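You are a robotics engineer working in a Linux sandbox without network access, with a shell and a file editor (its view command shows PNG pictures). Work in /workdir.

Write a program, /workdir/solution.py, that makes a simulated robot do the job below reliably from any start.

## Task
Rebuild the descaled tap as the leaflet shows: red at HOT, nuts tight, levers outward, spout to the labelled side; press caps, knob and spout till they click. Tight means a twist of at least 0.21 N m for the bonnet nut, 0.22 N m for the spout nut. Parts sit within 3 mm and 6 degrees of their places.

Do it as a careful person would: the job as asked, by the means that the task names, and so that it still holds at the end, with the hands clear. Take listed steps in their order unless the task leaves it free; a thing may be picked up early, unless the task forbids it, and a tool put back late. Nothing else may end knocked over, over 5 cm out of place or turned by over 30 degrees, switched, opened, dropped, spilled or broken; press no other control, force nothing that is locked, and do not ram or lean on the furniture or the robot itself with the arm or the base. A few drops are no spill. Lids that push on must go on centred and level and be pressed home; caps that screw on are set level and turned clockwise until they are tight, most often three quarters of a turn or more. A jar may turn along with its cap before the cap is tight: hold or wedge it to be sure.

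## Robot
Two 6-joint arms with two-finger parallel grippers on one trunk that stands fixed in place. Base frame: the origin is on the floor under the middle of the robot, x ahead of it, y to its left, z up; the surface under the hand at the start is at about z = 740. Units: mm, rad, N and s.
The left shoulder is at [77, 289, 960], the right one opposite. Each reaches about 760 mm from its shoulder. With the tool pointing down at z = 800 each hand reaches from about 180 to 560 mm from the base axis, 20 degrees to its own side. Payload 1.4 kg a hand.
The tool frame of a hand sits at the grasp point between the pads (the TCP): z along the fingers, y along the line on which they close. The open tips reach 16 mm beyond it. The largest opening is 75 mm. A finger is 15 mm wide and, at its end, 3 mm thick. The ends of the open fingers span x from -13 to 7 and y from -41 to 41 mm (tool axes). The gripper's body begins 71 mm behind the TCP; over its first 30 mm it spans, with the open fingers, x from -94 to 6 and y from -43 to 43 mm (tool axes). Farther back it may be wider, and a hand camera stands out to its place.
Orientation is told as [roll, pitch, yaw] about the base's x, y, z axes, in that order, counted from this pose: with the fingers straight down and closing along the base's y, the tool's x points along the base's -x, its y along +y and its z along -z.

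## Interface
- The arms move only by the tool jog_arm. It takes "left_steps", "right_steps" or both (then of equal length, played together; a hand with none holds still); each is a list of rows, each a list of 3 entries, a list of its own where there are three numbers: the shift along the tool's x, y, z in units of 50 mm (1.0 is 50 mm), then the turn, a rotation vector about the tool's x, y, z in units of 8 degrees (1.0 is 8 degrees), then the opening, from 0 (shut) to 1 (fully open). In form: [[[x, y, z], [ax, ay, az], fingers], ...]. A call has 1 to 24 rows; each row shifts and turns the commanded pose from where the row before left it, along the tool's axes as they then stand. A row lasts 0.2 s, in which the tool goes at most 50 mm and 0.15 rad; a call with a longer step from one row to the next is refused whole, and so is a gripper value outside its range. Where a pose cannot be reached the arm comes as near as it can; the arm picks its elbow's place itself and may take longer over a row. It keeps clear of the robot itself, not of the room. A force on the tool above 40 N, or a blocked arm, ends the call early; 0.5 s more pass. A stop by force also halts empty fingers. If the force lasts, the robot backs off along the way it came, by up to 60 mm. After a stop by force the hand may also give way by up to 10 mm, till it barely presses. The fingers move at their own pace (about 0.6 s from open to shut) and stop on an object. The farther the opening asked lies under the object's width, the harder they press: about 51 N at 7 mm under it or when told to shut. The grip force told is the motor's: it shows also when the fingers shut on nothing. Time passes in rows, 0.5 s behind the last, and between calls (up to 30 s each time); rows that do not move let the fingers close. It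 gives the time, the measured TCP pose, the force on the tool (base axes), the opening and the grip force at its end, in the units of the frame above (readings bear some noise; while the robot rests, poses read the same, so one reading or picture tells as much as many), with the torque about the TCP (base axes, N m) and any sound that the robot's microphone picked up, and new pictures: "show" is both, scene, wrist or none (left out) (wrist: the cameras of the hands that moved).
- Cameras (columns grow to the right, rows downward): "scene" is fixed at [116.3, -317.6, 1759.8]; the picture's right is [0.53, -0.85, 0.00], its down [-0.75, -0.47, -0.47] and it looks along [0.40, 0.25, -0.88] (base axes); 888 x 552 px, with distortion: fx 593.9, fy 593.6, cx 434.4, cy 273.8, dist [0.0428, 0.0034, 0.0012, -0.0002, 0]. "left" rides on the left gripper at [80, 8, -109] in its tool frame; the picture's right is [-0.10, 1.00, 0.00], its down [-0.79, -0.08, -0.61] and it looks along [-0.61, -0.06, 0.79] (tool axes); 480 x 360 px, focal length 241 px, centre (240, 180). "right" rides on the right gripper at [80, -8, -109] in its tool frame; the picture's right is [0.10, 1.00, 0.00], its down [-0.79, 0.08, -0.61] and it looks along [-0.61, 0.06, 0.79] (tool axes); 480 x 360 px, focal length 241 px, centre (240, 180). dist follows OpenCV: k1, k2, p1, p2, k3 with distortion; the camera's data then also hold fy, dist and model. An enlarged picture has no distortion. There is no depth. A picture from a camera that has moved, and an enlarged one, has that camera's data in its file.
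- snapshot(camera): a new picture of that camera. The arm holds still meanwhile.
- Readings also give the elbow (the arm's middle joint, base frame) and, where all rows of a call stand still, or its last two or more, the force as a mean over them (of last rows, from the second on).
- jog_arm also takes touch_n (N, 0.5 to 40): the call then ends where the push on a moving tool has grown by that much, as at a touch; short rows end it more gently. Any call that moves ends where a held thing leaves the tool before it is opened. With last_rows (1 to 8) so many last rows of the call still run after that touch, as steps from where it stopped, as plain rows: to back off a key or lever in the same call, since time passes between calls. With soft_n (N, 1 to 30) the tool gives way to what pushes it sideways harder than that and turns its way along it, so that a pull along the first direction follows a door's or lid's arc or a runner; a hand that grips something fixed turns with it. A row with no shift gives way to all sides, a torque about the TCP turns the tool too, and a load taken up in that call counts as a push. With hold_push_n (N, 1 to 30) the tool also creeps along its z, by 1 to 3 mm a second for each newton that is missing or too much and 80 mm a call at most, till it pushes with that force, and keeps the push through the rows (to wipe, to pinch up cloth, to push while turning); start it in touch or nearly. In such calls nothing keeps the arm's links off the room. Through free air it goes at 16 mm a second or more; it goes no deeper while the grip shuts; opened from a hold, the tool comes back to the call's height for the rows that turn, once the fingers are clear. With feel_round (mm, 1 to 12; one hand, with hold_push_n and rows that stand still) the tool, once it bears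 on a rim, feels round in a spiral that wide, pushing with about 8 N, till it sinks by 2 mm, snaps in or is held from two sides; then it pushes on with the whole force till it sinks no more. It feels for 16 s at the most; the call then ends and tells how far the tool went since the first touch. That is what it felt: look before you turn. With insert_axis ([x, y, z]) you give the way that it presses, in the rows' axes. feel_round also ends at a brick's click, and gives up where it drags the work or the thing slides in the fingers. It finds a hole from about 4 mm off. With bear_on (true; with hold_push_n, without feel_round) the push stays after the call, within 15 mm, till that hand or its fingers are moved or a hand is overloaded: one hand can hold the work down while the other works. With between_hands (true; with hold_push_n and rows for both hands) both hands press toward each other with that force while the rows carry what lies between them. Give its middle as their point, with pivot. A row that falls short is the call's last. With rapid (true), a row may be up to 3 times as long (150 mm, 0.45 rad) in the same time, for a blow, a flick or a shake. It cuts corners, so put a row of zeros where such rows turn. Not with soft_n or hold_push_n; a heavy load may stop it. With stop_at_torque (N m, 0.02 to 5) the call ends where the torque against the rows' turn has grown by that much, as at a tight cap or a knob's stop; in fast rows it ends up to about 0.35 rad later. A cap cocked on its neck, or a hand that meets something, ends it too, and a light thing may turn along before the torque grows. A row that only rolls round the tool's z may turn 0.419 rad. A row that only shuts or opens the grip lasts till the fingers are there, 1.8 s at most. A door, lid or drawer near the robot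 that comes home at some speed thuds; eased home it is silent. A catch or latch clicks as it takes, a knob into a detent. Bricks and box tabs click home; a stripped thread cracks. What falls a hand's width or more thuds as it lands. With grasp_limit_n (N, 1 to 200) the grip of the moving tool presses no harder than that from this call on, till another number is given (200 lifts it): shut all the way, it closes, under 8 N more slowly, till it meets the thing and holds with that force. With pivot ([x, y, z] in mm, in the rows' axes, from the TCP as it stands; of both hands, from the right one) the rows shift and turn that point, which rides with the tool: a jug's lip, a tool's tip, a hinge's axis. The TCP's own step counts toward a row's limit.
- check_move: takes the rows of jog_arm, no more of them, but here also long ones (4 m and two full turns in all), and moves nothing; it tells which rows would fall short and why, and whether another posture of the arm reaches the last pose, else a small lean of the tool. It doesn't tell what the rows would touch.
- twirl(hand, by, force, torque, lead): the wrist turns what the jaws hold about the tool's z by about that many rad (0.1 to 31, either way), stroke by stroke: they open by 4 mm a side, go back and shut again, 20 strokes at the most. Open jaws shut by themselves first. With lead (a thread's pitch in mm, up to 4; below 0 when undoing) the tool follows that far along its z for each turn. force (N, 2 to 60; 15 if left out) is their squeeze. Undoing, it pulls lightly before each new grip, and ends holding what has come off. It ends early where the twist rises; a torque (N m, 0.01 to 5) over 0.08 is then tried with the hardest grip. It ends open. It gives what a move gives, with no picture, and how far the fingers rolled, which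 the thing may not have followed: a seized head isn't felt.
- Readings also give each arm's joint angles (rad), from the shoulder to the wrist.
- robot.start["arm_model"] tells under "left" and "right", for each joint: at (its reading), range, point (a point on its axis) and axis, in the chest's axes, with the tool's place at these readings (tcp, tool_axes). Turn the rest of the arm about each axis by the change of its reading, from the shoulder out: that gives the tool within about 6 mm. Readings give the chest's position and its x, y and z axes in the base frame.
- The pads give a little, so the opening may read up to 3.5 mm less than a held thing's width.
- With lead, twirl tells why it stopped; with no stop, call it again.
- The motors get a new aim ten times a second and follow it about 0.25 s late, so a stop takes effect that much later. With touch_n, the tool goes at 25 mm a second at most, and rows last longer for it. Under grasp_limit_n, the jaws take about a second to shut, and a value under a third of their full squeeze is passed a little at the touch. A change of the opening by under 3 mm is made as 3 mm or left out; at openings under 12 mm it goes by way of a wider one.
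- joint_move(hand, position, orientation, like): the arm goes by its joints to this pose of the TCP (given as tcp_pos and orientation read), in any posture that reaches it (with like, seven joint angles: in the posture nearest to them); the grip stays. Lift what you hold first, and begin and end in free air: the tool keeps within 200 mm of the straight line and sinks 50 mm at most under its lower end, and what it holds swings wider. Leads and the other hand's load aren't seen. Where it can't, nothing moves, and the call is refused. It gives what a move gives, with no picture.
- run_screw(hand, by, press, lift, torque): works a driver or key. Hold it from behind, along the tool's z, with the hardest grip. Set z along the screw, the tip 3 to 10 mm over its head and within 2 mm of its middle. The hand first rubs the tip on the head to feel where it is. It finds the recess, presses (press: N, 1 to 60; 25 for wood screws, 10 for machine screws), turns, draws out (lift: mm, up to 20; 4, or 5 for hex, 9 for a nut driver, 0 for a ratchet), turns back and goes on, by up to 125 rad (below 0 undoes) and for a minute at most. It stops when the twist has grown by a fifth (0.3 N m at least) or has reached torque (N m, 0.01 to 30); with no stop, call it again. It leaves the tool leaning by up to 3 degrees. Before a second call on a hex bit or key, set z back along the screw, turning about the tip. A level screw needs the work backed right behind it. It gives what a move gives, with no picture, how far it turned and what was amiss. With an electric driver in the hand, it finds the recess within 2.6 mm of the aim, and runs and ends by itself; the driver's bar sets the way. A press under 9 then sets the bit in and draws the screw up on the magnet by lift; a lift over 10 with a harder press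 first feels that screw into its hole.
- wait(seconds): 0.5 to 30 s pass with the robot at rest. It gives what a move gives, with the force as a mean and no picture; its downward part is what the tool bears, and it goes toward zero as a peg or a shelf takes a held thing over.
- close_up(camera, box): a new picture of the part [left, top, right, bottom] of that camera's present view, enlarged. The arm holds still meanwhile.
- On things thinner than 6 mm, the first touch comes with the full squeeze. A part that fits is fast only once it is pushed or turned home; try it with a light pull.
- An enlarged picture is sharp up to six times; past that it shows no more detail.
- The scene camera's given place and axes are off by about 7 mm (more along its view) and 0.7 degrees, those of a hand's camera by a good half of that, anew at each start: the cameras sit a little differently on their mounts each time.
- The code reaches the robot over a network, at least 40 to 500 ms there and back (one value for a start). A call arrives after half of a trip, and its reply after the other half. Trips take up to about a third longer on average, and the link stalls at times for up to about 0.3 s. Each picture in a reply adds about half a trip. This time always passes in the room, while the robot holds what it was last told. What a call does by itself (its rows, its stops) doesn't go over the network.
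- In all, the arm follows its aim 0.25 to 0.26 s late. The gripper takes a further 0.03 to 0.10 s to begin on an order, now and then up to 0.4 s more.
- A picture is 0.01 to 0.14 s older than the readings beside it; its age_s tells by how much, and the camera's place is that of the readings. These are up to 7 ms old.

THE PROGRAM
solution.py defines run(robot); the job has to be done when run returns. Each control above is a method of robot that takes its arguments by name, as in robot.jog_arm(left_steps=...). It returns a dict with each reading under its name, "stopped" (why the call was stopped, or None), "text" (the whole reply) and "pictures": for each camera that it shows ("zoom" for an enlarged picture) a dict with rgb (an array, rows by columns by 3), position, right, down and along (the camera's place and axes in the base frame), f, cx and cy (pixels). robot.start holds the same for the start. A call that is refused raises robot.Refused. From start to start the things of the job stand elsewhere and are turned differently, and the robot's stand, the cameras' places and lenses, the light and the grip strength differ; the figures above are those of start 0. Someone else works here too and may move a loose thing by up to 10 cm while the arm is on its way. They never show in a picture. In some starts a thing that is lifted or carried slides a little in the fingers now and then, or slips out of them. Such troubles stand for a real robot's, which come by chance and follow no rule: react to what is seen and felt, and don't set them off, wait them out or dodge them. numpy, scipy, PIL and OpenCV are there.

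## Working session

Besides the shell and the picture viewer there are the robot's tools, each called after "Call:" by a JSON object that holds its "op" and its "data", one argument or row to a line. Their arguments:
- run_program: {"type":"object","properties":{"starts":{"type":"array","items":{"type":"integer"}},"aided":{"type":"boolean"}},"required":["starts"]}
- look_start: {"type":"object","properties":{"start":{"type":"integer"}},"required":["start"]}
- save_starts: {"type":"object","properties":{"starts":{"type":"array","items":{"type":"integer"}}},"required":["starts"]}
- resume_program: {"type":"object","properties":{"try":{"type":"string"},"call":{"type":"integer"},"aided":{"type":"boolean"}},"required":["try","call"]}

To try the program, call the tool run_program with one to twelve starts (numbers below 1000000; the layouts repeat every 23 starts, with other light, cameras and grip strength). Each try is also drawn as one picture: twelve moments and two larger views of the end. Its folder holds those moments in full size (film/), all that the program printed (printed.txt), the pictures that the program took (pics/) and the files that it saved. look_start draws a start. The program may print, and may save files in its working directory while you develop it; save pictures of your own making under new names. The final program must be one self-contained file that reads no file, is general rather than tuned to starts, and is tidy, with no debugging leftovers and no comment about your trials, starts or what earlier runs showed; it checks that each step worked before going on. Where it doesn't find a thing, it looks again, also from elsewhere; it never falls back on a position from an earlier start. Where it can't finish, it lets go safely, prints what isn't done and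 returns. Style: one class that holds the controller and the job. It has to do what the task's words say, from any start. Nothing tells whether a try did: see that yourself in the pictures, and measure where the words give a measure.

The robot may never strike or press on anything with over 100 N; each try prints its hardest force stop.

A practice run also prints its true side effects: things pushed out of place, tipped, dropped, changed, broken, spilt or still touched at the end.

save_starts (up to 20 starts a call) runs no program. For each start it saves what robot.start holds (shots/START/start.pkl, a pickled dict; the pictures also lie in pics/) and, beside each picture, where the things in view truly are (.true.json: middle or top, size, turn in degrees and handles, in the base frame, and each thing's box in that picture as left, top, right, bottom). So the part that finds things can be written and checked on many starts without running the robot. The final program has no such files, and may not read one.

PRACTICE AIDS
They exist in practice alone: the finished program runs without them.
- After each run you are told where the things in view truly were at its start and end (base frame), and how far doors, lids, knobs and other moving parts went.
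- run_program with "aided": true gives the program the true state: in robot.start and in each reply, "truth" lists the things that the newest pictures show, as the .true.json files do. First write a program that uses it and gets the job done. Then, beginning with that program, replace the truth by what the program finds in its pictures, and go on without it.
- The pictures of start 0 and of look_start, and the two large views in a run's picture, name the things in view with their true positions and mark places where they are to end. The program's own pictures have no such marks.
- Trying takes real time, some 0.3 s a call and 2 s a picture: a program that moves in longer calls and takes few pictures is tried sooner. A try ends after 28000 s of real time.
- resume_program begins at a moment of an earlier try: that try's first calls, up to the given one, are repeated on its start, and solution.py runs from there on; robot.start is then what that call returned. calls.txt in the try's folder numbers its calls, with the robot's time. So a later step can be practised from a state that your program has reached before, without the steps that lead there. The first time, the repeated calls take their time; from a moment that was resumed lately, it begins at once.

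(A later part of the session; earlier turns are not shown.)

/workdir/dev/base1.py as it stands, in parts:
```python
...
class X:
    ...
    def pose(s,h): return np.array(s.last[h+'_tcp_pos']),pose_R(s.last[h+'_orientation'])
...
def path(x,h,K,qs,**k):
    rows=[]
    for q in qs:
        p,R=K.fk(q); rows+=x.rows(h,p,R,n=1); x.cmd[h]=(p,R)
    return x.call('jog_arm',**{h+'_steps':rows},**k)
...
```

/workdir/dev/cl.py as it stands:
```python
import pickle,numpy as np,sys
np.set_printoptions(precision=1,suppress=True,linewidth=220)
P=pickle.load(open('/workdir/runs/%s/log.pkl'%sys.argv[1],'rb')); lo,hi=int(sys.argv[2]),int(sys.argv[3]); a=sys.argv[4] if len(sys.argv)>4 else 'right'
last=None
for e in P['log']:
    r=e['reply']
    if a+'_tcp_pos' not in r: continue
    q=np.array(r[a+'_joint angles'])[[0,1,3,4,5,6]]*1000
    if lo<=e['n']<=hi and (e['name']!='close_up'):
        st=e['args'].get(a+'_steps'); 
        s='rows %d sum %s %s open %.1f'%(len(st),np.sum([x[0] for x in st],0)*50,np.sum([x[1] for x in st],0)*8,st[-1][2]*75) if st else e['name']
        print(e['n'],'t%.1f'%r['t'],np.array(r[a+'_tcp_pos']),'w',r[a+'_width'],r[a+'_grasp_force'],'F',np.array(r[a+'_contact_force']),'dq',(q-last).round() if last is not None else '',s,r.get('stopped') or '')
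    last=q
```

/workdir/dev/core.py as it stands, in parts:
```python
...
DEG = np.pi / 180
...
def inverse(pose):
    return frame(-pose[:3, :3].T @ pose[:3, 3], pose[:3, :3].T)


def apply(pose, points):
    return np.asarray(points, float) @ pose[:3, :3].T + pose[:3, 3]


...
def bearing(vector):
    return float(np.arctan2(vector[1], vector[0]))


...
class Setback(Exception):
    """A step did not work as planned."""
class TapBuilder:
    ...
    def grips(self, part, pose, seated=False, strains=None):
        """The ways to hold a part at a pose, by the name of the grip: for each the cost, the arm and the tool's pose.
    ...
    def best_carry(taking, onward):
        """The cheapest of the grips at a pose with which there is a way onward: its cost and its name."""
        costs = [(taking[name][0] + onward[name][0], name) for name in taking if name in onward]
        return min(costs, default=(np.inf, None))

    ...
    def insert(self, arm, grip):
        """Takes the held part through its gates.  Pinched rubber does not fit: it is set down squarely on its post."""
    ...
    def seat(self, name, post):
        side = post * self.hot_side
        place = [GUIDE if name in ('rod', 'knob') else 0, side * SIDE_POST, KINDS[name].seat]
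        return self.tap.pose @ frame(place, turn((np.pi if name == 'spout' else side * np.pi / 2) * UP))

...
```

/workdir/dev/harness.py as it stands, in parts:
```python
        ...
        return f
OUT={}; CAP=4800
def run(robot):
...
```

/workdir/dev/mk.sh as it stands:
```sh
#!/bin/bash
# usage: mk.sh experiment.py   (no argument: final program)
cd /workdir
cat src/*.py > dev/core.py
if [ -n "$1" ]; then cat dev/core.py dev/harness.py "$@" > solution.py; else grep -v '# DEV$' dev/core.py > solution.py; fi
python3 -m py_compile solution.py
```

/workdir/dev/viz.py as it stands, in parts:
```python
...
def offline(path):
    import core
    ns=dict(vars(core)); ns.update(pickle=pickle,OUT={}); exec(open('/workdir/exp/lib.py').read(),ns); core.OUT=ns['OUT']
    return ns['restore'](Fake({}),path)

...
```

Call:
{"op": "resume_program", "data": {
  "try": "066_start13",
  "call": 524,
  "aided": true
}}

```text
start 13: the program ran to its end; ended at 1031 s after 50 calls; force stops 0; side effects: none; picture: runs/068_start13/film.png
truly, at the start (base frame, mm): trim ring middle [368.0, -276.0, 744.0], turned -93.0 degrees; trim ring middle [382.0, -343.0, 744.0], turned -91.0 degrees; trim ring middle [373.0, -430.0, 744.0], turned -86.0 degrees; seat washer middle [416.0, 29.0, 745.0], turned -69.0 degrees; red cartridge middle [585.0, 220.0, 791.0], turned -90.0 degrees; valve bell middle [464.0, -325.0, 761.0], turned -96.0 degrees; tap lever middle [641.0, -289.0, 746.0], turned -63.0 degrees; seat washer middle [435.0, 231.0, 745.0], turned -67.0 degrees; blue cartridge middle [585.0, 275.0, 791.0], turned -90.0 degrees; valve bell middle [460.0, -399.0, 761.0], turned -94.0 degrees; tap lever middle [608.0, -413.0, 746.0], turned -94.0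 degrees; spout seal middle [366.0, 39.0, 745.0], turned -115.0 degrees; lift rod middle [585.0, 165.0, 785.0], turned -90.0 degrees; bonnet nut middle [505.0, 178.0, 747.0], turned -94.0 degrees; red index cap middle [578.0, -322.0, 746.0], turned -76.0 degrees; bonnet nut middle [464.0, 287.0, 747.0], turned -89.0 degrees
truly, at the end (base frame, mm): trim ring middle [519.0, -176.0, 794.0], turned -83.0 degrees; trim ring middle [520.0, -100.0, 794.0], turned -74.0 degrees; trim ring middle [520.0, -24.0, 794.0], turned -32.0 degrees; seat washer middle [519.0, -24.0, 801.0], turned -84.0 degrees; red cartridge middle [585.0, 220.0, 791.0], turned -90.0 degrees; valve bell middle [464.0, -325.0, 761.0], turned -96.0 degrees; tap lever middle [641.0, -289.0, 746.0], turned -63.0 degrees; seat washer middle [435.0, 231.0, 745.0], turned -67.0 degrees; blue cartridge middle [585.0, 275.0, 791.0], turned -90.0 degrees; valve bell middle [460.0, -399.0, 761.0], turned -94.0 degrees; tap lever middle [608.0, -413.0, 746.0], turned -94.0 degrees; spout seal middle [520.0, -100.0, 811.0], turned -150.0 degrees; lift rod middle [585.0, 165.0, 785.0], turned -90.0 degrees; bonnet nut middle [505.0, 178.0, 747.0], turned -94.0 degrees; red index cap middle [578.0, -322.0, 746.0], turned -76.0 degrees; bonnet nut middle [464.0, 287.0, 747.0], turned -89.0 degrees

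calls 100 sim t 1030.4 real 47 cpu 7
```

```bash
cd /workdir; r=$(ls -d runs/*_start13 | tail -1); cat $r/trace.txt | cut -c1-150
```

```text
    washer 1.87770189902878 0.16034265007517945 0.18232155679395445 [-98.17 -76.02 195.94]
    placed [  1.15   1.41  19.54  14.13 -21.32  -0.18] [0.78 0.  ]
    placed [  2.03   1.36  19.62  15.41 -26.93   0.24] [0.71 0.39 0.  ]
    aim [1.81 2.89 0.  ] -10.259282991016107
    placed [  2.2    1.34  19.72  15.11 -28.76   0.56] [0.73 0.42 0.  ]
    aim [ 0.72 -0.22  0.  ] -9.629308265148552
      dip lead 27 left -3.7 [-2.5 -1.6  0.5]
    bear 2 [-1.7 -1.8  1.1]
    placed [  2.2    1.34  19.72  15.11 -28.76   0.56] [0.65 0.54 0.  ]
    washer 1.8382794848629485 0.1910552367627094 0.20479441264601306 [-98.37 -73.5  188.72]
    placed [  2.21   1.48  19.68  16.47 -27.99   0.11] [0.73 0.68 0.57 0.57 0.  ]
    placed [  2.19   1.34  19.62  15.96 -27.88   0.22] [0.7  0.42 0.  ]
    aim [2.69 3.16 0.  ] -9.054096016577887
    placed [  2.19   1.34  19.67  15.96 -28.19   0.27] [0.75 0.47 0.  ]
    aim [0.21 0.52 0.  ] -6.949686339229288
      dip lead 27 left 3.5 [-2.  -2.5  0.1]
      dip lead 31 left 3.5 [ 1.  -0.4  0.7]
      dip lead 35 left -2.2 [-2.3 -2.4  1.1]
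    bear 2 [1.3 1.5 2.7]
    placed [  2.39   1.44  19.5   16.55 -29.89   0.35] [0.7  0.62 0.  ]
    bear 5 [-1.4 -0.2  5.3]
    placed [  1.31   0.94  18.23  12.05 -19.87  -0.06] [0.75 0.84 0.  ]
    bear 8 [-3.4 -1.2  7.3]
    placed [  1.31   0.94  18.23  12.05 -19.87  -0.06] [0.43 0.47 0.  ]
    washer 1.9042374526547454 1.3862943611198906 0.10178269430994247 [-97.86 -73.07 193.55]
    washer 1.8495790401168812 1.7346010553881064 0.21357410029805912 [-98.35 -73.55 195.01]
```

```bash
cd /workdir && grep -n "^lever\|^rod" -B14 -A6 runs/062_start142/trace.txt | cut -c1-170 | sed 's/  */ /g' | head -70
```

```text
671- placed [ 0.02 0.84 0.71 5.88 -0.32 0.05] [0.92 0. ]
672- straight? lever True [-0.05 -0.79 0. ]
673-== checkpoint 13 call 1349 t 3065.8
674-## lever right relay tipped 0 ('right', 38, 5) yaw 8 -255 call 1349
675- take 1 [ 670.2 -427.54 743.2 ] [ 4.52 -4.24 47.45 -0.18 -0.19 0.49]
676- take 0.35 [ 666.05 -427.2 742.64] [ 4.28 -2.47 18.21 0.02 -0.49 -0.15]
677- take 0.07 [ 666.66 -426.99 741.96] [ 1.41 -2.22 8.59 -0.01 -0.42 0.48]
678- settled [ 0.3 -0.85 0.25 1.22 -0.38 0.31]
679- width 23.7 36.7
680-## lever right tipped 0 ('right', 26, 1) yaw -46 75 call 1373
681- take 1 [387.15 -47.61 740.11] [ 0.99 -1.3 42.39 0.52 -0.27 4.09]
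682- take 0.35 [386.13 -46.69 740.45] [ 4.16 0.49 15.42 0.72 -0.44 -1.67]
683- take 0.07 [385.13 -46.47 740.11] [ 4.22 0.95 4.5 0.43 -0.45 -0.4 ]
684- [1383] jog_arm stopped in row 6 (right hand): the force on the tool passed its limit at 40 N (the readings are from after the stop); the commanded pose is now the 
685:lever: the arm stopped: stopped in row 6 (right hand): the force on the tool passed its limit at 40 N (the readings are from after the stop); the commanded pose is no
686-== checkpoint f1383 call 1383 t 3162.7
687-## lever right tipped 0 ('right', 32, 2) yaw -34 -270 call 1386
688- take 1 [387.14 -47.53 740.22] [ 0.5 1.63 40.88 0.6 -0.1 -0.51]
689- take 0.35 [385.74 -48.1 739.88] [ 0.95 -0.42 13.12 -0.05 0.01 1.11]
690- take 0.07 [385.68 -47.34 740.02] [ 0.49 -0.73 2.59 0.09 -0.09 -0.6 ]
691- settled [-0.18 0.33 -0.35 -0.18 0.38 0.43]
--
772- held cam [ 0.09 -1.31 1.1 ] grip change [-0.09 -0.02 0.11 0.13 0.01 0. ] [0.94]
773- bear 8 [-5.1 -0.8 6.6]
774- held cam [-0.01 -0.89 1.32] grip change [ 0.21 0.09 -0.2 0.17 -0.15 -0. ] [0.94]
775- bear 11 [-0.8 -0.7 9. ]
776- held cam [-0.28 -0.9 1.55] grip change [-0.03 -0.01 0.04 -0.02 -0.02 -0. ] [0.96]
777- [1568] jog_arm ['heard: snap']
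778- bear 15 [-2.6 -0.2 10.6]
779-== checkpoint h1571 call 1571 t 3537.2
780- placed [ -0.51 -0.02 0.19 0.71 -0.57 107.25] [0.91 0. ]
781- placed [-0.07 0.43 0.03 2.62 0.57 0.27] [0.91 0. ]
782- straight? lever True [-0.17 -0.34 0. ]
783- placed [-0.23 -0.23 -0.02 -2.52 0.46 0.41] [0.91 0. ]
784- straight? lever True [0.55 0.15 0. ]
785-== checkpoint 16 call 1580 t 3549.1
786:rod: no grip reaches it
787-== checkpoint f1580 call 1580 t 3549.1
788:rod: no grip reaches it
789-== checkpoint f1580 call 1580 t 3549.1
790- found rod [587.6 170.4 782.5] 0 0 1.50
791-## rod left tipped 0 ('left', 44, 0) yaw -44 -39 call 1588
792- take 1 [586.19 169.71 738.44] [ 2.29 1.05 40.77 0.06 -0.18 0.83]
793- take 0.35 [586.48 167.9 737.66] [-0.82 1.75 15.31 -0.21 -0.21 -0. ]
794- take 0.07 [586.65 166.4 737.38] [-0.07 2.87 2.42 0.2 0.2 0.19]
```

```bash
cd /workdir && python3 dev/cl.py 062_start142 1377 1385 | cut -c1-200; grep -n "found rod\|fixture\|    spout " runs/062_start142/trace.txt; cat > /tmp/r.py <<'EOF'
import sys; sys.path.insert(0,'/workdir/dev')
from viz import *
for run in sorted(glob.glob('runs/0[56][279]_*')):
    try: b=offline(run+'/ck_16.pkl')
    except FileNotFoundError: continue
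    p=b.parts[17]; p.seat=b.seat('rod',0); t=b.grips(p,p.pose); o=b.grips(p,p.seat,True); c,n=b.best_carry(t,o)
    print(run[5:],round(c,1),n,len(t),len(o),apply(inverse(b.rack.pose),p.pose[:3,3]),apply(inverse(b.rack.pose),b.parts[-1].pose[:3,3]),round(bearing(b.parts[-1].pose[:3,0])/DEG))
EOF
python3 /tmp/r.py
```

```text
1377 t3154.1 [378.3 -32.5 807.1] w 40.5 0.1 F [-0.4 -1.5 -1.7] dq [ 62.  16. -40.  71. 269. 708.] rows 18 sum [-21.6  24.9  -7.5] [  4.5 -12.7  36.3] open 41.0 
1379 t3157.2 [380.4 -29.8 779.9] w 40.5 0.0 F [-2.9 -2.3  1.3] dq [  2.  78. -16. -29.  -2.  89.] rows 6 sum [18.   5.3 30.6] [1.3 0.  4.3] open 41.0 
1381 t3159.8 [379.5 -28.8 768.7] w 40.5 0.0 F [0.8 0.5 0.5] dq [  4.  23.  14. -40.   4. -19.] rows 4 sum [  6.4 -15.   15.5] [ 1.1 -0.8 -3.5] open 41.0 
1383 t3162.7 [376.5 -31.3 761.9] w 40.5 0.1 F [-1.   0.1  2.4] dq [-2. 17. -5.  5. -9. -9.] rows 6 sum [ -6.2   4.6 -14.7] [-0.8  1.3  1.4] open 41.0 stopped in row 6 (right hand): the force on the to
1384 t3163.9 [376.8 -31.3 762.2] w 40.5 0.1 F [-0.8 -0.4  1.1] dq [0. 0. 0. 0. 2. 0.] joint_move 
1385 t3165.7 [376.8 -31.3 762.2] w 40.5 0.0 F [-0.6  0.   0.3] dq [0. 0. 0. 0. 0. 0.] rows 4 sum [0. 0. 0.] [0. 0. 0.] open 41.0 
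1:    fixture [0.48 0.8  0.48 0.3  0.3 ] [ 524.72 -100.18  740.  ] 0.1 0.96
8:    fixture [0.97 0.51] [584.01 198.11 740.  ] -0.0 0.99
11:    found rod  [585.1 124.5 784.8] 0 0 1.28
12:    spout [ -1.4  -79.58   5.48] 0.86
790:    found rod  [587.6 170.4 782.5] 0 0 1.50
869:    spout [  0.32 -80.38   5.5 ] 0.85
057_start100 2.8 ('left', 50, 0) 6 9 [  0.36 -25.25  -0.19] [ -1.21 -79.1    5.5 ] -180
057_start101 2.8 ('left', 50, 0) 6 9 [  0.96 -25.54  -0.11] [ -0.46 -79.86   5.48] -179
057_start102 2.5 ('left', 44, 0) 6 10 [  0.21 -25.32  -0.25] [ -0.82 -79.32   5.47] -180
057_start103 2.2 ('left', 44, 0) 6 10 [ -0.04 -25.09  -0.24] [ -1.46 -79.     5.48] -179
057_start92 2.8 ('left', 50, 0) 7 9 [  0.45 -25.13  -0.05] [  0.51 -79.59   5.51] 180
057_start93 2.8 ('left', 50, 0) 6 9 [  0.62 -25.21  -0.1 ] [ -0.39 -79.64   5.46] 180
057_start94 2.8 ('left', 50, 0) 6 10 [ -1.4  -24.55  -0.23] [ -1.3  -79.48   5.48] -179
057_start95 2.3 ('left', 44, 0) 6 10 [  0.66 -25.46  -0.17] [ -1.36 -79.37   5.48] -180
057_start96 2.5 ('left', 44, 0) 6 10 [  0.96 -25.61  -0.39] [ -0.04 -80.02   5.48] 179
057_start97 2.8 ('left', 50, 0) 6 9 [  0.1  -25.47  -0.14] [ -0.77 -79.71   5.49] -179
057_start98 2.8 ('left', 50, 0) 6 10 [  0.59 -25.17  -0.13] [ -0.39 -79.71   5.47] 180
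057_start99 2.3 ('left', 44, 0) 6 10 [ -2.04 -24.17  -0.11] [ -0.98 -79.72   5.48] -180
059_start115 2.8 ('left', 50, 0) 6 9 [  0.6  -25.49  -0.2 ] [ -0.31 -79.65   5.49] -180
059_start116 2.8 ('left', 50, 0) 6 9 [  0.76 -25.65  -0.35] [ -0.46 -79.71   5.48] 180
059_start117 2.8 ('left', 50, 0) 6 10 [  0.64 -25.22  -0.16] [ -1.11 -79.34   5.47] 180
059_start118 2.3 ('left', 44, 0) 6 10 [ -2.49 -24.76  -0.66] [ -1.15 -79.64   5.48] 180
059_start119 2.5 ('left', 44, 0) 6 10 [  0.84 -25.84  -0.26] [  0.   -79.7    5.49] -179
059_start120 2.8 ('left', 50, 0) 6 9 [  0.59 -25.41  -0.32] [ -0.74 -79.18   5.49] -179
059_start121 2.8 ('left', 50, 0) 6 10 [ -1.7  -24.74  -0.75] [ -0.26 -79.5    5.49] 180
059_start122 2.3 ('left', 44, 0) 6 10 [  0.33 -25.98  -0.23] [ -0.17 -79.85   5.47] -179
059_start124 2.8 ('left', 50, 0) 6 8 [  0.58 -25.58  -0.32] [ -0.3  -79.44   5.48] 180
059_start125 2.6 ('left', 44, 0) 6 10 [ -2.07 -24.89  -0.89] [ -1.26 -79.72   5.49] -179
059_start126 2.2 ('left', 44, 0) 6 10 [  0.68 -25.31  -0.44] [ -0.72 -79.45   5.49] -180
062_start138 2.8 ('left', 50, 0) 6 9 [ -0.54 -24.73   0.21] [ -1.54 -79.3    5.49] -180
062_start139 2.8 ('left', 50, 0) 6 9 [ -2.67 -24.69  -0.64] [ -0.16 -79.99   5.48] -178
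062_start140 2.8 ('left', 50, 0) 6 10 [  0.56 -25.38  -0.32] [ -0.98 -79.19   5.48] -180
062_start142 inf None 0 10 [ -1.28 -74.7    0.03] [ -1.4  -79.58   5.48] -179
062_start143 2.8 ('left', 50, 0) 6 9 [  0.63 -25.46  -0.4 ] [ -0.45 -79.46   5.49] -179
062_start146 2.8 ('left', 50, 0) 6 9 [  0.59 -25.58  -0.07] [ -0.68 -79.43   5.47] -180
062_start147 2.8 ('left', 50, 0) 6 9 [  0.01 -25.01  -0.13] [ -0.73 -78.95   5.5 ] 180
062_start148 2.5 ('left', 44, 0) 7 10 [ -0.41 -25.04   0.42] [ -0.47 -79.02   5.49] 180
```

```bash
cd /workdir && cat > exp/full2.py <<'EOF'
def main(spy):
    ref=pickle.load(open('/workdir/runs/062_start145/ck_cal.pkl','rb'))['start']
    b=TapBuilder(spy)
    if np.allclose(ref['arm_model']['left']['point'],spy.start['arm_model']['left']['point']) and np.allclose(ref['left_tcp_pos'],spy.start['left_tcp_pos'],atol=.3) and np.allclose(ref['pictures']['scene']['position'],spy.start['pictures']['scene']['position'],atol=.1):
        print('    FORCING'); orig=TapBuilder.line_up; count=[0]
        def lu(self,arm,gate):
            if arm.held.name=='cartridge' and arm.held.colour=='blue' and count[0]<2:
                count[0]+=1; raise Setback('FORCED')
            return orig(self,arm,gate)
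        TapBuilder.line_up=lu
    b.run()
EOF
sed -i 's/CAP=4800/CAP=6000/' dev/harness.py; dev/mk.sh exp/lib.py exp/full2.py; cat dev/ver.py | head -30; df -h /workdir | tail -1; rm -rf runs/057_* runs/060_* runs/061_* runs/064_* runs/065_* runs/067_*
```

```text
import pickle,glob,sys,re,numpy as np
WANT={'trim ring':[(520,y,794) for y in(-24,-100,-176)],'seat washer':[(520,y,801) for y in(-24,-176)],'spout seal':[(520,-100,811)],'red cartridge':[(520,-24,833)],'blue cartridge':[(520,-176,833)],
'bonnet nut':[(520,y,821) for y in(-24,-176)],'spout nut':[(520,-100,818)],'valve bell':[(520,y,819) for y in(-24,-176)],'tap lever':[(520,2,846),(520,-202,846)],'red index cap':[(520,-24,860)],'blue index cap':[(520,-176,860)],
'lift rod':[(553,-100,835)],'rod knob':[(553,-100,882)],'swan neck spout':[(473,-100,894)]}
for r in sorted(glob.glob('/workdir/runs/'+sys.argv[1]+'*'),key=lambda r:int(r.split('start')[1])):
    L=pickle.load(open(r+'/log.pkl','rb'))['log']; T=open(r+'/trace.txt').read(); last={}
    for e in L:
        for x in e['reply'].get('truth') or []:
            for w in WANT.get(x['name'],[]):
                if np.linalg.norm(np.array(x['centre'][:2])-w[:2])<30 and x['centre'][2]>780: last[x['name'],w]=x
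    bad=[]
    if last:
      for k,ws in WANT.items():
        for w in ws:
            x=last.get((k,w))
            if not x: bad.append(k+' unseen'); continue
            d=np.array(x['centre'])-w
            if np.linalg.norm(d)>1.8 or x['tilt']>2: bad.append('%s %s t%d'%(k,d.astype(int).tolist(),x['tilt']))
    sounds=[]; marks=[(int(n),t) for t,n in re.findall(r'== checkpoint (\d+) call (\d+)',T)]
    for e in L:
        for s in re.findall('heard: (.*)',e['reply'].get('text','')):
            step=next((t for n,t in marks if n>=e['n']),'?'); sounds.append('%s:%s'%(step,s[:14]))
    tq=[]
    for blk in re.split(r'\n## ',T):
        tw=[float(x) for x in re.findall(r'twist -?\d+ -?\d+ (-?[\d.]+)',blk)]
        if 'nut' in blk[:12] and len(tw)>3: tq.append('%.2f/%.2f(%d)'%(tw[-1],np.median(tw[:5]),len(tw)))
    f=max(np.linalg.norm(e['reply'][h+'_contact_force']) for e in L for h in('left','right') if h+'_contact_force' in e['reply'])
    print(r.split('_')[1],bad,' '.join(sounds),' '.join(tq),'Fmax %.0f'%f)
/dev/vda        252G   12G   70G  15% /
```

Call:
{"op": "run_program", "data": {
  "starts": [12,144,145,149,161,162,163,164,165,166,169,171],
  "aided": true
}}

```text
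start 12: the program ran to its end; ended at 4250 s after 2002 calls; force stops 0; side effects: none; picture: runs/069_start12/film.png
truly, at the start (base frame, mm): trim ring middle [376.0, -214.0, 744.0], turned -91.0 degrees; trim ring middle [379.0, -340.0, 744.0], turned -91.0 degrees; trim ring middle [381.0, -412.0, 744.0], turned -109.0 degrees; seat washer middle [467.0, 215.0, 745.0], turned -110.0 degrees; red cartridge middle [585.0, 220.0, 791.0], turned -90.0 degrees; valve bell middle [461.0, -310.0, 761.0], turned -76.0 degrees; tap lever middle [582.0, -331.0, 746.0], turned -95.0 degrees; seat washer middle [421.0, 198.0, 745.0], turned -72.0 degrees; blue cartridge middle [585.0, 275.0, 791.0], turned -90.0 degrees; valve bell middle [466.0, -405.0, 761.0], turned -100.0 degrees; tap lever middle [629.0, -463.0, 746.0], turned -107.0 degrees; spout seal middle [373.0, 29.0, 745.0], turned -89.0 degrees; lift rod middle [585.0, 165.0, 785.0], turned -90.0 degrees; bonnet nut middle [450.0, 61.0, 747.0], turned -70.0 degrees; red index cap middle [528.0, -346.0, 746.0], turned -66.0 degrees; bonnet nut middle [402.0, 276.0, 747.0], turned -98.0 degrees
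truly, at the end (base frame, mm): trim ring middle [520.0, -23.0, 794.0], turned -54.0 degrees; trim ring middle [520.0, -176.0, 794.0], turned -67.0 degrees; trim ring middle [520.0, -100.0, 794.0], turned -97.0 degrees; valve bell middle [519.0, -24.0, 819.0], turned -43.0 degrees; tap lever middle [519.0, -202.0, 846.0], turned -92.0 degrees; valve bell middle [520.0, -176.0, 819.0], turned -69.0 degrees; tap lever middle [519.0, 2.0, 846.0], turned 92.0 degrees; lift rod middle [553.0, -100.0, 835.0], turned -100.0 degrees; bonnet nut middle [520.0, -24.0, 821.0], turned -86.0 degrees; red index cap middle [520.0, -24.0, 860.0], turned -30.0 degrees; blue index cap middle [520.0, -176.0, 860.0], turned -89.0 degrees; spout nut middle [520.0, -100.0, 818.0], turned -2.0 degrees; swan neck spout middle [473.0, -100.0, 894.0], turned -90.0 degrees; rod knob middle [553.0, -100.0, 882.0], turned -75.0 degrees
cartridge: it does not go home | bonnet nut: it is not where it was | cap: it cannot be seen in the hand | The tap is rebuilt.
calls 2002 sim t 4249.6 real 4785 cpu 392

start 144: the program ran to its end; ended at 3393 s after 1751 calls; force stops 0; side effects: none; picture: runs/069_start144/film.png
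truly, at the start (base frame, mm): trim ring middle [383.0, -270.0, 744.0], turned -58.0 degrees; trim ring middle [367.0, -350.0, 744.0], turned -99.0 degrees; trim ring middle [372.0, -433.0, 744.0], turned -73.0 degrees; seat washer middle [382.0, 63.0, 745.0], turned -99.0 degrees; red cartridge middle [585.0, 220.0, 791.0], turned -90.0 degrees; valve bell middle [480.0, -318.0, 761.0], turned -86.0 degrees; tap lever middle [604.0, -272.0, 746.0], turned -53.0 degrees; seat washer middle [374.0, 212.0, 745.0], turned -101.0 degrees; blue cartridge middle [585.0, 275.0, 791.0], turned -90.0 degrees; valve bell middle [456.0, -396.0, 761.0], turned -85.0 degrees; tap lever middle [685.0, -420.0, 746.0], turned -102.0 degrees; spout seal middle [419.0, 105.0, 745.0], turned -100.0 degrees; lift rod middle [585.0, 165.0, 785.0], turned -90.0 degrees; bonnet nut middle [464.0, 183.0, 747.0], turned -113.0 degrees; red index cap middle [525.0, -403.0, 746.0], turned -74.0 degrees; bonnet nut middle [437.0, 284.0, 747.0], turned -92.0 degrees
truly, at the end (base frame, mm): trim ring middle [519.0, -176.0, 794.0], turned -50.0 degrees; trim ring middle [519.0, -25.0, 794.0], turned -59.0 degrees; trim ring middle [520.0, -100.0, 794.0], turned -11.0 degrees; valve bell middle [519.0, -176.0, 819.0], turned -67.0 degrees; tap lever middle [520.0, -202.0, 846.0], turned -90.0 degrees; valve bell middle [519.0, -24.0, 819.0], turned -37.0 degrees; tap lever middle [519.0, 2.0, 846.0], turned 91.0 degrees; lift rod middle [553.0, -100.0, 835.0], turned -101.0 degrees; red index cap middle [520.0, -24.0, 860.0], turned -29.0 degrees; blue index cap middle [520.0, -176.0, 860.0], turned -30.0 degrees; spout nut middle [520.0, -100.0, 818.0], turned -46.0 degrees; swan neck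 spout middle [473.0, -101.0, 894.0], turned -89.0 degrees; rod knob middle [553.0, -100.0, 882.0], turned -48.0 degrees
rod: no grip reaches it | knob: a pose is out of reach | The tap is rebuilt.
calls 1751 sim t 3392.8 real 4008 cpu 371

start 145: the program ran to its end; ended at 3422 s after 1879 calls; force stops 0; side effects: none; picture: runs/069_start145/film.png
truly, at the start (base frame, mm): trim ring middle [372.0, -146.0, 744.0], turned -100.0 degrees; trim ring middle [377.0, -278.0, 744.0], turned -93.0 degrees; trim ring middle [364.0, -396.0, 744.0], turned -83.0 degrees; seat washer middle [368.0, 144.0, 745.0], turned -63.0 degrees; red cartridge middle [585.0, 220.0, 791.0], turned -90.0 degrees; valve bell middle [463.0, -280.0, 761.0], turned -93.0 degrees; tap lever middle [581.0, -304.0, 746.0], turned -96.0 degrees; seat washer middle [424.0, 119.0, 745.0], turned -66.0 degrees; blue cartridge middle [585.0, 275.0, 791.0], turned -90.0 degrees; valve bell middle [470.0, -414.0, 761.0], turned -92.0 degrees; tap lever middle [634.0, -413.0, 746.0], turned -90.0 degrees; spout seal middle [406.0, 22.0, 745.0], turned -77.0 degrees; lift rod middle [585.0, 165.0, 785.0], turned -90.0 degrees; bonnet nut middle [513.0, 203.0, 747.0], turned -105.0 degrees; red index cap middle [520.0, -352.0, 746.0], turned -78.0 degrees; bonnet nut middle [455.0, 233.0, 747.0], turned -81.0 degrees
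truly, at the end (base frame, mm): trim ring middle [521.0, -25.0, 794.0], turned -52.0 degrees; trim ring middle [520.0, -101.0, 794.0], turned -102.0 degrees; trim ring middle [519.0, -176.0, 794.0], turned -50.0 degrees; valve bell middle [520.0, -25.0, 819.0], turned -65.0 degrees; tap lever middle [520.0, -202.0, 846.0], turned -90.0 degrees; valve bell middle [519.0, -176.0, 819.0], turned -66.0 degrees; tap lever middle [520.0, 2.0, 846.0], turned 89.0 degrees; spout seal middle [520.0, -100.0, 811.0], turned -95.0 degrees; lift rod middle [553.0, -100.0, 835.0], turned -101.0 degrees; red index cap middle [520.0, -25.0, 860.0], turned -42.0 degrees; blue index cap middle [520.0, -176.0, 860.0], turned -107.0 degrees; spout nut middle [520.0, -100.0, 818.0], turned -53.0 degrees; swan neck spout middle [473.0, -100.0, 894.0], turned -90.0 degrees; rod knob middle [553.0, -100.0, 882.0], turned -34.0 degrees
cartridge: FORCED | The tap is rebuilt.
calls 1879 sim t 3421.9 real 3944 cpu 351

start 149: the program ran to its end; ended at 3449 s after 1684 calls; force stops 0; side effects: none; picture: runs/069_start149/film.png
truly, at the start (base frame, mm): trim ring middle [439.0, -279.0, 744.0], turned -92.0 degrees; trim ring middle [405.0, -359.0, 744.0], turned -84.0 degrees; trim ring middle [382.0, -438.0, 744.0], turned -98.0 degrees; seat washer middle [372.0, 21.0, 745.0], turned -84.0 degrees; red cartridge middle [585.0, 220.0, 791.0], turned -90.0 degrees; valve bell middle [407.0, -206.0, 761.0], turned -93.0 degrees; tap lever middle [631.0, -253.0, 746.0], turned -112.0 degrees; seat washer middle [350.0, 102.0, 745.0], turned -100.0 degrees; blue cartridge middle [585.0, 275.0, 791.0], turned -90.0 degrees; valve bell middle [471.0, -435.0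, 761.0], turned -103.0 degrees; tap lever middle [635.0, -431.0, 746.0], turned -119.0 degrees; spout seal middle [446.0, 162.0, 745.0], turned -86.0 degrees; lift rod middle [585.0, 165.0, 785.0], turned -90.0 degrees; bonnet nut middle [497.0, 172.0, 747.0], turned -93.0 degrees; red index cap middle [477.0, -375.0, 746.0], turned -88.0 degrees; bonnet nut middle [441.0, 250.0, 747.0], turned -124.0 degrees
truly, at the end (base frame, mm): trim ring middle [520.0, -176.0, 794.0], turned -81.0 degrees; trim ring middle [520.0, -100.0, 794.0], turned -81.0 degrees; trim ring middle [520.0, -25.0, 794.0], turned -46.0 degrees; valve bell middle [519.0, -25.0, 819.0], turned -76.0 degrees; tap lever middle [520.0, -202.0, 846.0], turned -90.0 degrees; valve bell middle [519.0, -176.0, 819.0], turned -67.0 degrees; tap lever middle [519.0, 2.0, 846.0], turned 91.0 degrees; lift rod middle [553.0, -100.0, 835.0], turned -86.0 degrees; red index cap middle [520.0, -24.0, 860.0], turned -46.0 degrees; blue index cap middle [520.0, -176.0, 860.0], turned -140.0 degrees; spout nut middle [520.0, -100.0, 818.0], turned 0.0 degrees; swan neck spout middle [473.0, -100.0, 894.0], turned -90.0 degrees; rod knob middle [553.0, -100.0, 882.0], turned -68.0 degrees
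The tap is rebuilt.
calls 1684 sim t 3449.0 real 3971 cpu 329

start 161: the program ran to its end; ended at 3780 s after 1916 calls; force stops 0; side effects: none; picture: runs/069_start161/film.png
truly, at the start (base frame, mm): trim ring middle [369.0, -192.0, 744.0], turned -80.0 degrees; trim ring middle [371.0, -320.0, 744.0], turned -101.0 degrees; trim ring middle [384.0, -412.0, 744.0], turned -81.0 degrees; seat washer middle [444.0, 128.0, 745.0], turned -129.0 degrees; red cartridge middle [585.0, 220.0, 791.0], turned -90.0 degrees; valve bell middle [466.0, -293.0, 761.0], turned -101.0 degrees; tap lever middle [586.0, -317.0, 746.0], turned -84.0 degrees; seat washer middle [404.0, 152.0, 745.0], turned -96.0 degrees; blue cartridge middle [585.0, 275.0, 791.0], turned -90.0 degrees; valve bell middle [478.0, -440.0, 761.0], turned -72.0 degrees; tap lever middle [613.0, -439.0, 746.0], turned -103.0 degrees; spout seal middle [362.0, 84.0, 745.0], turned -57.0 degrees; lift rod middle [585.0, 165.0, 785.0], turned -90.0 degrees; bonnet nut middle [483.0, 173.0, 747.0], turned -93.0 degrees; red index cap middle [537.0, -397.0, 746.0], turned -108.0 degrees; bonnet nut middle [518.0, 233.0, 747.0], turned -111.0 degrees
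truly, at the end (base frame, mm): trim ring middle [520.0, -23.0, 794.0], turned -25.0 degrees; trim ring middle [521.0, -176.0, 794.0], turned -82.0 degrees; trim ring middle [521.0, -100.0, 794.0], turned -39.0 degrees; valve bell middle [519.0, -24.0, 819.0], turned -69.0 degrees; tap lever middle [519.0, -203.0, 846.0], turned -92.0 degrees; valve bell middle [519.0, -176.0, 819.0], turned -38.0 degrees; tap lever middle [519.0, 3.0, 846.0], turned 91.0 degrees; lift rod middle [553.0, -100.0, 835.0], turned -99.0 degrees; red index cap middle [520.0, -24.0, 860.0], turned -70.0 degrees; blue index cap middle [520.0, -176.0, 860.0], turned -88.0 degrees; spout nut middle [520.0, -100.0, 818.0], turned -27.0 degrees; swan neck spout middle [473.0, -100.0, 894.0], turned -90.0 degrees; rod knob middle [553.0, -100.0, 882.0], turned -58.0 degrees
spout nut: the arm stopped: stopped in row 2 (right hand): the held thing left the tool; t | The tap is rebuilt.
calls 1916 sim t 3779.9 real 4311 cpu 379

start 162: the program ran to its end; ended at 3844 s after 1824 calls; force stops 0; side effects: none; picture: runs/069_start162/film.png
truly, at the start (base frame, mm): trim ring middle [373.0, -230.0, 744.0], turned -107.0 degrees; trim ring middle [363.0, -357.0, 744.0], turned -91.0 degrees; trim ring middle [411.0, -479.0, 744.0], turned -71.0 degrees; seat washer middle [353.0, 28.0, 745.0], turned -93.0 degrees; red cartridge middle [585.0, 220.0, 791.0], turned -90.0 degrees; valve bell middle [587.0, -268.0, 761.0], turned -83.0 degrees; tap lever middle [673.0, -278.0, 746.0], turned -60.0 degrees; seat washer middle [402.0, 138.0, 745.0], turned -100.0 degrees; blue cartridge middle [585.0, 275.0, 791.0], turned -90.0 degrees; valve bell middle [464.0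, -372.0, 761.0], turned -80.0 degrees; tap lever middle [622.0, -400.0, 746.0], turned -102.0 degrees; spout seal middle [397.0, 54.0, 745.0], turned -74.0 degrees; lift rod middle [585.0, 165.0, 785.0], turned -90.0 degrees; bonnet nut middle [476.0, 181.0, 747.0], turned -130.0 degrees; red index cap middle [537.0, -374.0, 746.0], turned -54.0 degrees; bonnet nut middle [461.0, 275.0, 747.0], turned -109.0 degrees
truly, at the end (base frame, mm): trim ring middle [520.0, -177.0, 794.0], turned -104.0 degrees; trim ring middle [520.0, -25.0, 794.0], turned -51.0 degrees; trim ring middle [520.0, -100.0, 794.0], turned -51.0 degrees; valve bell middle [519.0, -177.0, 819.0], turned -38.0 degrees; tap lever middle [519.0, 2.0, 846.0], turned 91.0 degrees; valve bell middle [520.0, -25.0, 819.0], turned -40.0 degrees; tap lever middle [520.0, -203.0, 846.0], turned -90.0 degrees; spout seal middle [520.0, -100.0, 811.0], turned -90.0 degrees; lift rod middle [553.0, -100.0, 835.0], turned -99.0 degrees; red index cap middle [520.0, -25.0, 860.0], turned -15.0 degrees; blue index cap middle [520.0, -177.0, 860.0], turned -75.0 degrees; spout nut middle [520.0, -100.0, 818.0], turned -42.0 degrees; swan neck spout middle [473.0, -101.0, 894.0], turned -90.0 degrees; rod knob middle [553.0, -100.0, 882.0], turned -51.0 degrees
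lever: it is not where it was | The tap is rebuilt.
calls 1824 sim t 3844.1 real 4258 cpu 372

start 163: the program ran to its end; ended at 3265 s after 1684 calls; force stops 0; side effects: none; picture: runs/069_start163/film.png
truly, at the start (base frame, mm): trim ring middle [372.0, -281.0, 744.0], turned -95.0 degrees; trim ring middle [384.0, -354.0, 744.0], turned -68.0 degrees; trim ring middle [389.0, -428.0, 744.0], turned -91.0 degrees; seat washer middle [360.0, 155.0, 745.0], turned -118.0 degrees; red cartridge middle [585.0, 220.0, 791.0], turned -90.0 degrees; valve bell middle [467.0, -313.0, 761.0], turned -100.0 degrees; tap lever middle [640.0, -301.0, 746.0], turned -110.0 degrees; seat washer middle [365.0, 201.0, 745.0], turned -69.0 degrees; blue cartridge middle [585.0, 275.0, 791.0], turned -90.0 degrees; valve bell middle [474.0, -417.0, 761.0], turned -106.0 degrees; tap lever middle [586.0, -469.0, 746.0], turned -95.0 degrees; spout seal middle [362.0, -52.0, 745.0], turned -80.0 degrees; lift rod middle [585.0, 165.0, 785.0], turned -90.0 degrees; bonnet nut middle [474.0, 178.0, 747.0], turned -80.0 degrees; red index cap middle [582.0, -399.0, 746.0], turned -109.0 degrees; bonnet nut middle [459.0, 291.0, 747.0], turned -118.0 degrees
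truly, at the end (base frame, mm): trim ring middle [520.0, -25.0, 794.0], turned -67.0 degrees; trim ring middle [520.0, -100.0, 794.0], turned -49.0 degrees; trim ring middle [519.0, -176.0, 794.0], turned -75.0 degrees; valve bell middle [520.0, -24.0, 819.0], turned -66.0 degrees; tap lever middle [520.0, -202.0, 846.0], turned -90.0 degrees; valve bell middle [519.0, -176.0, 819.0], turned -79.0 degrees; tap lever middle [520.0, 2.0, 846.0], turned 88.0 degrees; spout seal middle [520.0, -100.0, 811.0], turned -90.0 degrees; lift rod middle [553.0, -100.0, 835.0], turned -100.0 degrees; red index cap middle [520.0, -24.0, 860.0], turned -73.0 degrees; blue index cap middle [520.0, -176.0, 860.0], turned -50.0 degrees; spout nut middle [520.0, -100.0, 818.0], turned -4.0 degrees; swan neck spout middle [473.0, -100.0, 894.0], turned -90.0 degrees; rod knob middle [553.0, -100.0, 882.0], turned -61.0 degrees
ring: the arm stopped: stopped in row 10 (right hand): the held thing left the tool; the c | washer: the arm stopped: stopped in row 12 (right hand): the held thing left the tool; the | The tap is rebuilt.
calls 1684 sim t 3265.3 real 3875 cpu 316

start 164: the program ran to its end; ended at 3273 s after 1788 calls; force stops 0; side effects: none; picture: runs/069_start164/film.png
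truly, at the start (base frame, mm): trim ring middle [398.0, -146.0, 744.0], turned -117.0 degrees; trim ring middle [378.0, -332.0, 744.0], turned -69.0 degrees; trim ring middle [364.0, -454.0, 744.0], turned -86.0 degrees; seat washer middle [378.0, 158.0, 745.0], turned -77.0 degrees; red cartridge middle [585.0, 220.0, 791.0], turned -90.0 degrees; valve bell middle [458.0, -272.0, 761.0], turned -86.0 degrees; tap lever middle [630.0, -273.0, 746.0], turned -88.0 degrees; seat washer middle [404.0, 97.0, 745.0], turned -121.0 degrees; blue cartridge middle [585.0, 275.0, 791.0], turned -90.0 degrees; valve bell middle [463.0, -377.0, 761.0], turned -128.0 degrees; tap lever middle [688.0, -367.0, 746.0], turned -109.0 degrees; spout seal middle [360.0, -12.0, 745.0], turned -68.0 degrees; lift rod middle [585.0, 165.0, 785.0], turned -90.0 degrees; bonnet nut middle [465.0, 180.0, 747.0], turned -93.0 degrees; red index cap middle [402.0, -262.0, 746.0], turned -74.0 degrees; bonnet nut middle [385.0, 242.0, 747.0], turned -121.0 degrees
truly, at the end (base frame, mm): trim ring middle [520.0, -25.0, 794.0], turned -71.0 degrees; trim ring middle [520.0, -176.0, 794.0], turned -48.0 degrees; trim ring middle [521.0, -100.0, 794.0], turned -53.0 degrees; valve bell middle [520.0, -176.0, 819.0], turned -104.0 degrees; tap lever middle [520.0, -202.0, 846.0], turned -89.0 degrees; valve bell middle [520.0, -24.0, 819.0], turned -84.0 degrees; tap lever middle [520.0, 2.0, 846.0], turned 90.0 degrees; spout seal middle [519.0, -100.0, 811.0], turned -82.0 degrees; lift rod middle [553.0, -100.0, 835.0], turned -86.0 degrees; red index cap middle [520.0, -24.0, 860.0], turned -44.0 degrees; blue index cap middle [520.0, -176.0, 860.0], turned -60.0 degrees; spout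 nut middle [520.0, -100.0, 818.0], turned -24.0 degrees; swan neck spout middle [473.0, -101.0, 894.0], turned -89.0 degrees; rod knob middle [553.0, -100.0, 882.0], turned -92.0 degrees
cartridge: it is not where it was | The tap is rebuilt.
calls 1788 sim t 3272.5 real 3997 cpu 352

start 165: the program ran to its end; ended at 3364 s after 2000 calls; force stops 0; side effects: none; picture: runs/069_start165/film.png
truly, at the start (base frame, mm): trim ring middle [406.0, -224.0, 744.0], turned -99.0 degrees; trim ring middle [378.0, -322.0, 744.0], turned -89.0 degrees; trim ring middle [421.0, -468.0, 744.0], turned -68.0 degrees; seat washer middle [407.0, 106.0, 745.0], turned -110.0 degrees; red cartridge middle [585.0, 220.0, 791.0], turned -90.0 degrees; valve bell middle [456.0, -318.0, 761.0], turned -94.0 degrees; tap lever middle [654.0, -234.0, 746.0], turned -107.0 degrees; seat washer middle [395.0, 159.0, 745.0], turned -57.0 degrees; blue cartridge middle [585.0, 275.0, 791.0], turned -90.0 degrees; valve bell middle [466.0, -394.0, 761.0], turned -99.0 degrees; tap lever middle [647.0, -447.0, 746.0], turned -127.0 degrees; spout seal middle [421.0, 46.0, 745.0], turned -59.0 degrees; lift rod middle [585.0, 165.0, 785.0], turned -90.0 degrees; bonnet nut middle [490.0, 169.0, 747.0], turned -106.0 degrees; red index cap middle [553.0, -404.0, 746.0], turned -92.0 degrees; bonnet nut middle [437.0, 271.0, 747.0], turned -120.0 degrees
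truly, at the end (base frame, mm): trim ring middle [519.0, -101.0, 794.0], turned -81.0 degrees; trim ring middle [521.0, -24.0, 794.0], turned -55.0 degrees; trim ring middle [520.0, -176.0, 794.0], turned -29.0 degrees; valve bell middle [520.0, -24.0, 819.0], turned -67.0 degrees; tap lever middle [520.0, -203.0, 846.0], turned -89.0 degrees; valve bell middle [519.0, -176.0, 819.0], turned -71.0 degrees; tap lever middle [520.0, 2.0, 846.0], turned 90.0 degrees; spout seal middle [520.0, -100.0, 811.0], turned -83.0 degrees; lift rod middle [553.0, -100.0, 835.0], turned -89.0 degrees; red index cap middle [520.0, -24.0, 860.0], turned -50.0 degrees; blue index cap middle [520.0, -176.0, 860.0], turned -63.0 degrees; spout nut middle [520.0, -100.0, 818.0], turned -30.0 degrees; swan neck spout middle [473.0, -100.0, 894.0], turned -90.0 degrees; rod knob middle [553.0, -100.0, 882.0], turned -79.0 degrees
The tap is rebuilt.
calls 2000 sim t 3364.1 real 4136 cpu 393

start 166: the program ran to its end; ended at 3368 s after 1897 calls; force stops 0; side effects: none; picture: runs/069_start166/film.png
truly, at the start (base frame, mm): trim ring middle [374.0, -210.0, 744.0], turned -93.0 degrees; trim ring middle [388.0, -364.0, 744.0], turned -84.0 degrees; trim ring middle [405.0, -453.0, 744.0], turned -75.0 degrees; seat washer middle [420.0, 91.0, 745.0], turned -67.0 degrees; red cartridge middle [585.0, 220.0, 791.0], turned -90.0 degrees; valve bell middle [471.0, -296.0, 761.0], turned -105.0 degrees; tap lever middle [610.0, -320.0, 746.0], turned -115.0 degrees; seat washer middle [389.0, 213.0, 745.0], turned -73.0 degrees; blue cartridge middle [585.0, 275.0, 791.0], turned -90.0 degrees; valve bell middle [483.0, -419.0, 761.0], turned -103.0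 degrees; tap lever middle [596.0, -455.0, 746.0], turned -119.0 degrees; spout seal middle [356.0, 32.0, 745.0], turned -78.0 degrees; lift rod middle [585.0, 165.0, 785.0], turned -90.0 degrees; bonnet nut middle [502.0, 175.0, 747.0], turned -80.0 degrees; red index cap middle [599.0, -241.0, 746.0], turned -62.0 degrees; bonnet nut middle [387.0, 261.0, 747.0], turned -94.0 degrees
truly, at the end (base frame, mm): trim ring middle [521.0, -25.0, 794.0], turned -58.0 degrees; trim ring middle [520.0, -100.0, 794.0], turned -75.0 degrees; trim ring middle [520.0, -176.0, 794.0], turned -37.0 degrees; seat washer middle [521.0, -25.0, 801.0], turned -82.0 degrees; valve bell middle [519.0, -24.0, 819.0], turned -67.0 degrees; tap lever middle [520.0, -202.0, 846.0], turned -89.0 degrees; valve bell middle [519.0, -176.0, 819.0], turned -74.0 degrees; tap lever middle [520.0, 2.0, 846.0], turned 89.0 degrees; lift rod middle [553.0, -100.0, 835.0], turned -101.0 degrees; red index cap middle [520.0, -24.0, 860.0], turned -96.0 degrees; blue index cap middle [520.0, -176.0, 860.0], turned -52.0 degrees; spout nut middle [520.0, -100.0, 818.0], turned -42.0 degrees; swan neck spout middle [473.0, -100.0, 894.0], turned -90.0 degrees; rod knob middle [553.0, -100.0, 882.0], turned -40.0 degrees
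bonnet nut: it is not where it was | The tap is rebuilt.
calls 1897 sim t 3367.6 real 4001 cpu 356

start 169: the program ran to its end; ended at 3300 s after 1729 calls; force stops 0; side effects: none; picture: runs/069_start169/film.png
truly, at the start (base frame, mm): trim ring middle [389.0, -277.0, 744.0], turned -92.0 degrees; trim ring middle [382.0, -348.0, 744.0], turned -96.0 degrees; trim ring middle [376.0, -450.0, 744.0], turned -76.0 degrees; seat washer middle [371.0, 58.0, 745.0], turned -115.0 degrees; red cartridge middle [585.0, 220.0, 791.0], turned -90.0 degrees; valve bell middle [407.0, -190.0, 761.0], turned -75.0 degrees; tap lever middle [589.0, -262.0, 746.0], turned -114.0 degrees; seat washer middle [460.0, 237.0, 745.0], turned -61.0 degrees; blue cartridge middle [585.0, 275.0, 791.0], turned -90.0 degrees; valve bell middle [463.0, -330.0, 761.0], turned -109.0 degrees; tap lever middle [646.0, -420.0, 746.0], turned -71.0 degrees; spout seal middle [416.0, 43.0, 745.0], turned -76.0 degrees; lift rod middle [585.0, 165.0, 785.0], turned -90.0 degrees; bonnet nut middle [490.0, 179.0, 747.0], turned -113.0 degrees; red index cap middle [529.0, -398.0, 746.0], turned -73.0 degrees; bonnet nut middle [383.0, 250.0, 747.0], turned -112.0 degrees
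truly, at the end (base frame, mm): trim ring middle [520.0, -176.0, 794.0], turned -84.0 degrees; trim ring middle [520.0, -100.0, 794.0], turned -64.0 degrees; trim ring middle [520.0, -24.0, 794.0], turned -18.0 degrees; valve bell middle [519.0, -24.0, 819.0], turned -92.0 degrees; tap lever middle [519.0, 2.0, 846.0], turned 91.0 degrees; valve bell middle [519.0, -176.0, 819.0], turned -91.0 degrees; tap lever middle [519.0, -203.0, 846.0], turned -91.0 degrees; spout seal middle [520.0, -100.0, 811.0], turned -92.0 degrees; lift rod middle [553.0, -100.0, 835.0], turned -101.0 degrees; red index cap middle [520.0, -24.0, 860.0], turned -30.0 degrees; blue index cap middle [520.0, -176.0, 860.0], turned -81.0 degrees; spout nut middle [520.0, -100.0, 818.0], turned -32.0 degrees; swan neck spout middle [473.0, -100.0, 894.0], turned -90.0 degrees; rod knob middle [553.0, -100.0, 882.0], turned -36.0 degrees
bell: it is not where it was | The tap is rebuilt.
calls 1729 sim t 3300.3 real 4060 cpu 437

start 171: the program ran to its end; ended at 3294 s after 1700 calls; force stops 0; side effects: none; picture: runs/069_start171/film.png
truly, at the start (base frame, mm): trim ring middle [398.0, -164.0, 744.0], turned -67.0 degrees; trim ring middle [375.0, -358.0, 744.0], turned -106.0 degrees; trim ring middle [395.0, -460.0, 744.0], turned -76.0 degrees; seat washer middle [381.0, 133.0, 745.0], turned -70.0 degrees; red cartridge middle [585.0, 220.0, 791.0], turned -90.0 degrees; valve bell middle [461.0, -276.0, 761.0], turned -89.0 degrees; tap lever middle [613.0, -254.0, 746.0], turned -107.0 degrees; seat washer middle [489.0, 204.0, 745.0], turned -74.0 degrees; blue cartridge middle [585.0, 275.0, 791.0], turned -90.0 degrees; valve bell middle [479.0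, -398.0, 761.0], turned -105.0 degrees; tap lever middle [584.0, -389.0, 746.0], turned -93.0 degrees; spout seal middle [421.0, 89.0, 745.0], turned -110.0 degrees; lift rod middle [585.0, 165.0, 785.0], turned -90.0 degrees; bonnet nut middle [444.0, 178.0, 747.0], turned -96.0 degrees; red index cap middle [625.0, -353.0, 746.0], turned -86.0 degrees; bonnet nut middle [449.0, 290.0, 747.0], turned -125.0 degrees
truly, at the end (base frame, mm): trim ring middle [521.0, -24.0, 794.0], turned -20.0 degrees; trim ring middle [520.0, -176.0, 794.0], turned -80.0 degrees; trim ring middle [519.0, -101.0, 794.0], turned -55.0 degrees; valve bell middle [520.0, -24.0, 819.0], turned -58.0 degrees; tap lever middle [520.0, -202.0, 846.0], turned -91.0 degrees; valve bell middle [520.0, -176.0, 819.0], turned -80.0 degrees; tap lever middle [519.0, 2.0, 846.0], turned 92.0 degrees; spout seal middle [519.0, -101.0, 811.0], turned -119.0 degrees; lift rod middle [553.0, -100.0, 835.0], turned -84.0 degrees; red index cap middle [520.0, -24.0, 860.0], turned -47.0 degrees; blue index cap middle [520.0, -176.0, 860.0], turned -93.0 degrees; spout nut middle [520.0, -100.0, 818.0], turned -21.0 degrees; swan neck spout middle [473.0, -101.0, 894.0], turned -89.0 degrees; rod knob middle [553.0, -100.0, 882.0], turned -71.0 degrees
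washer: a pose is out of reach | The tap is rebuilt.
calls 1700 sim t 3294.1 real 3933 cpu 344
```

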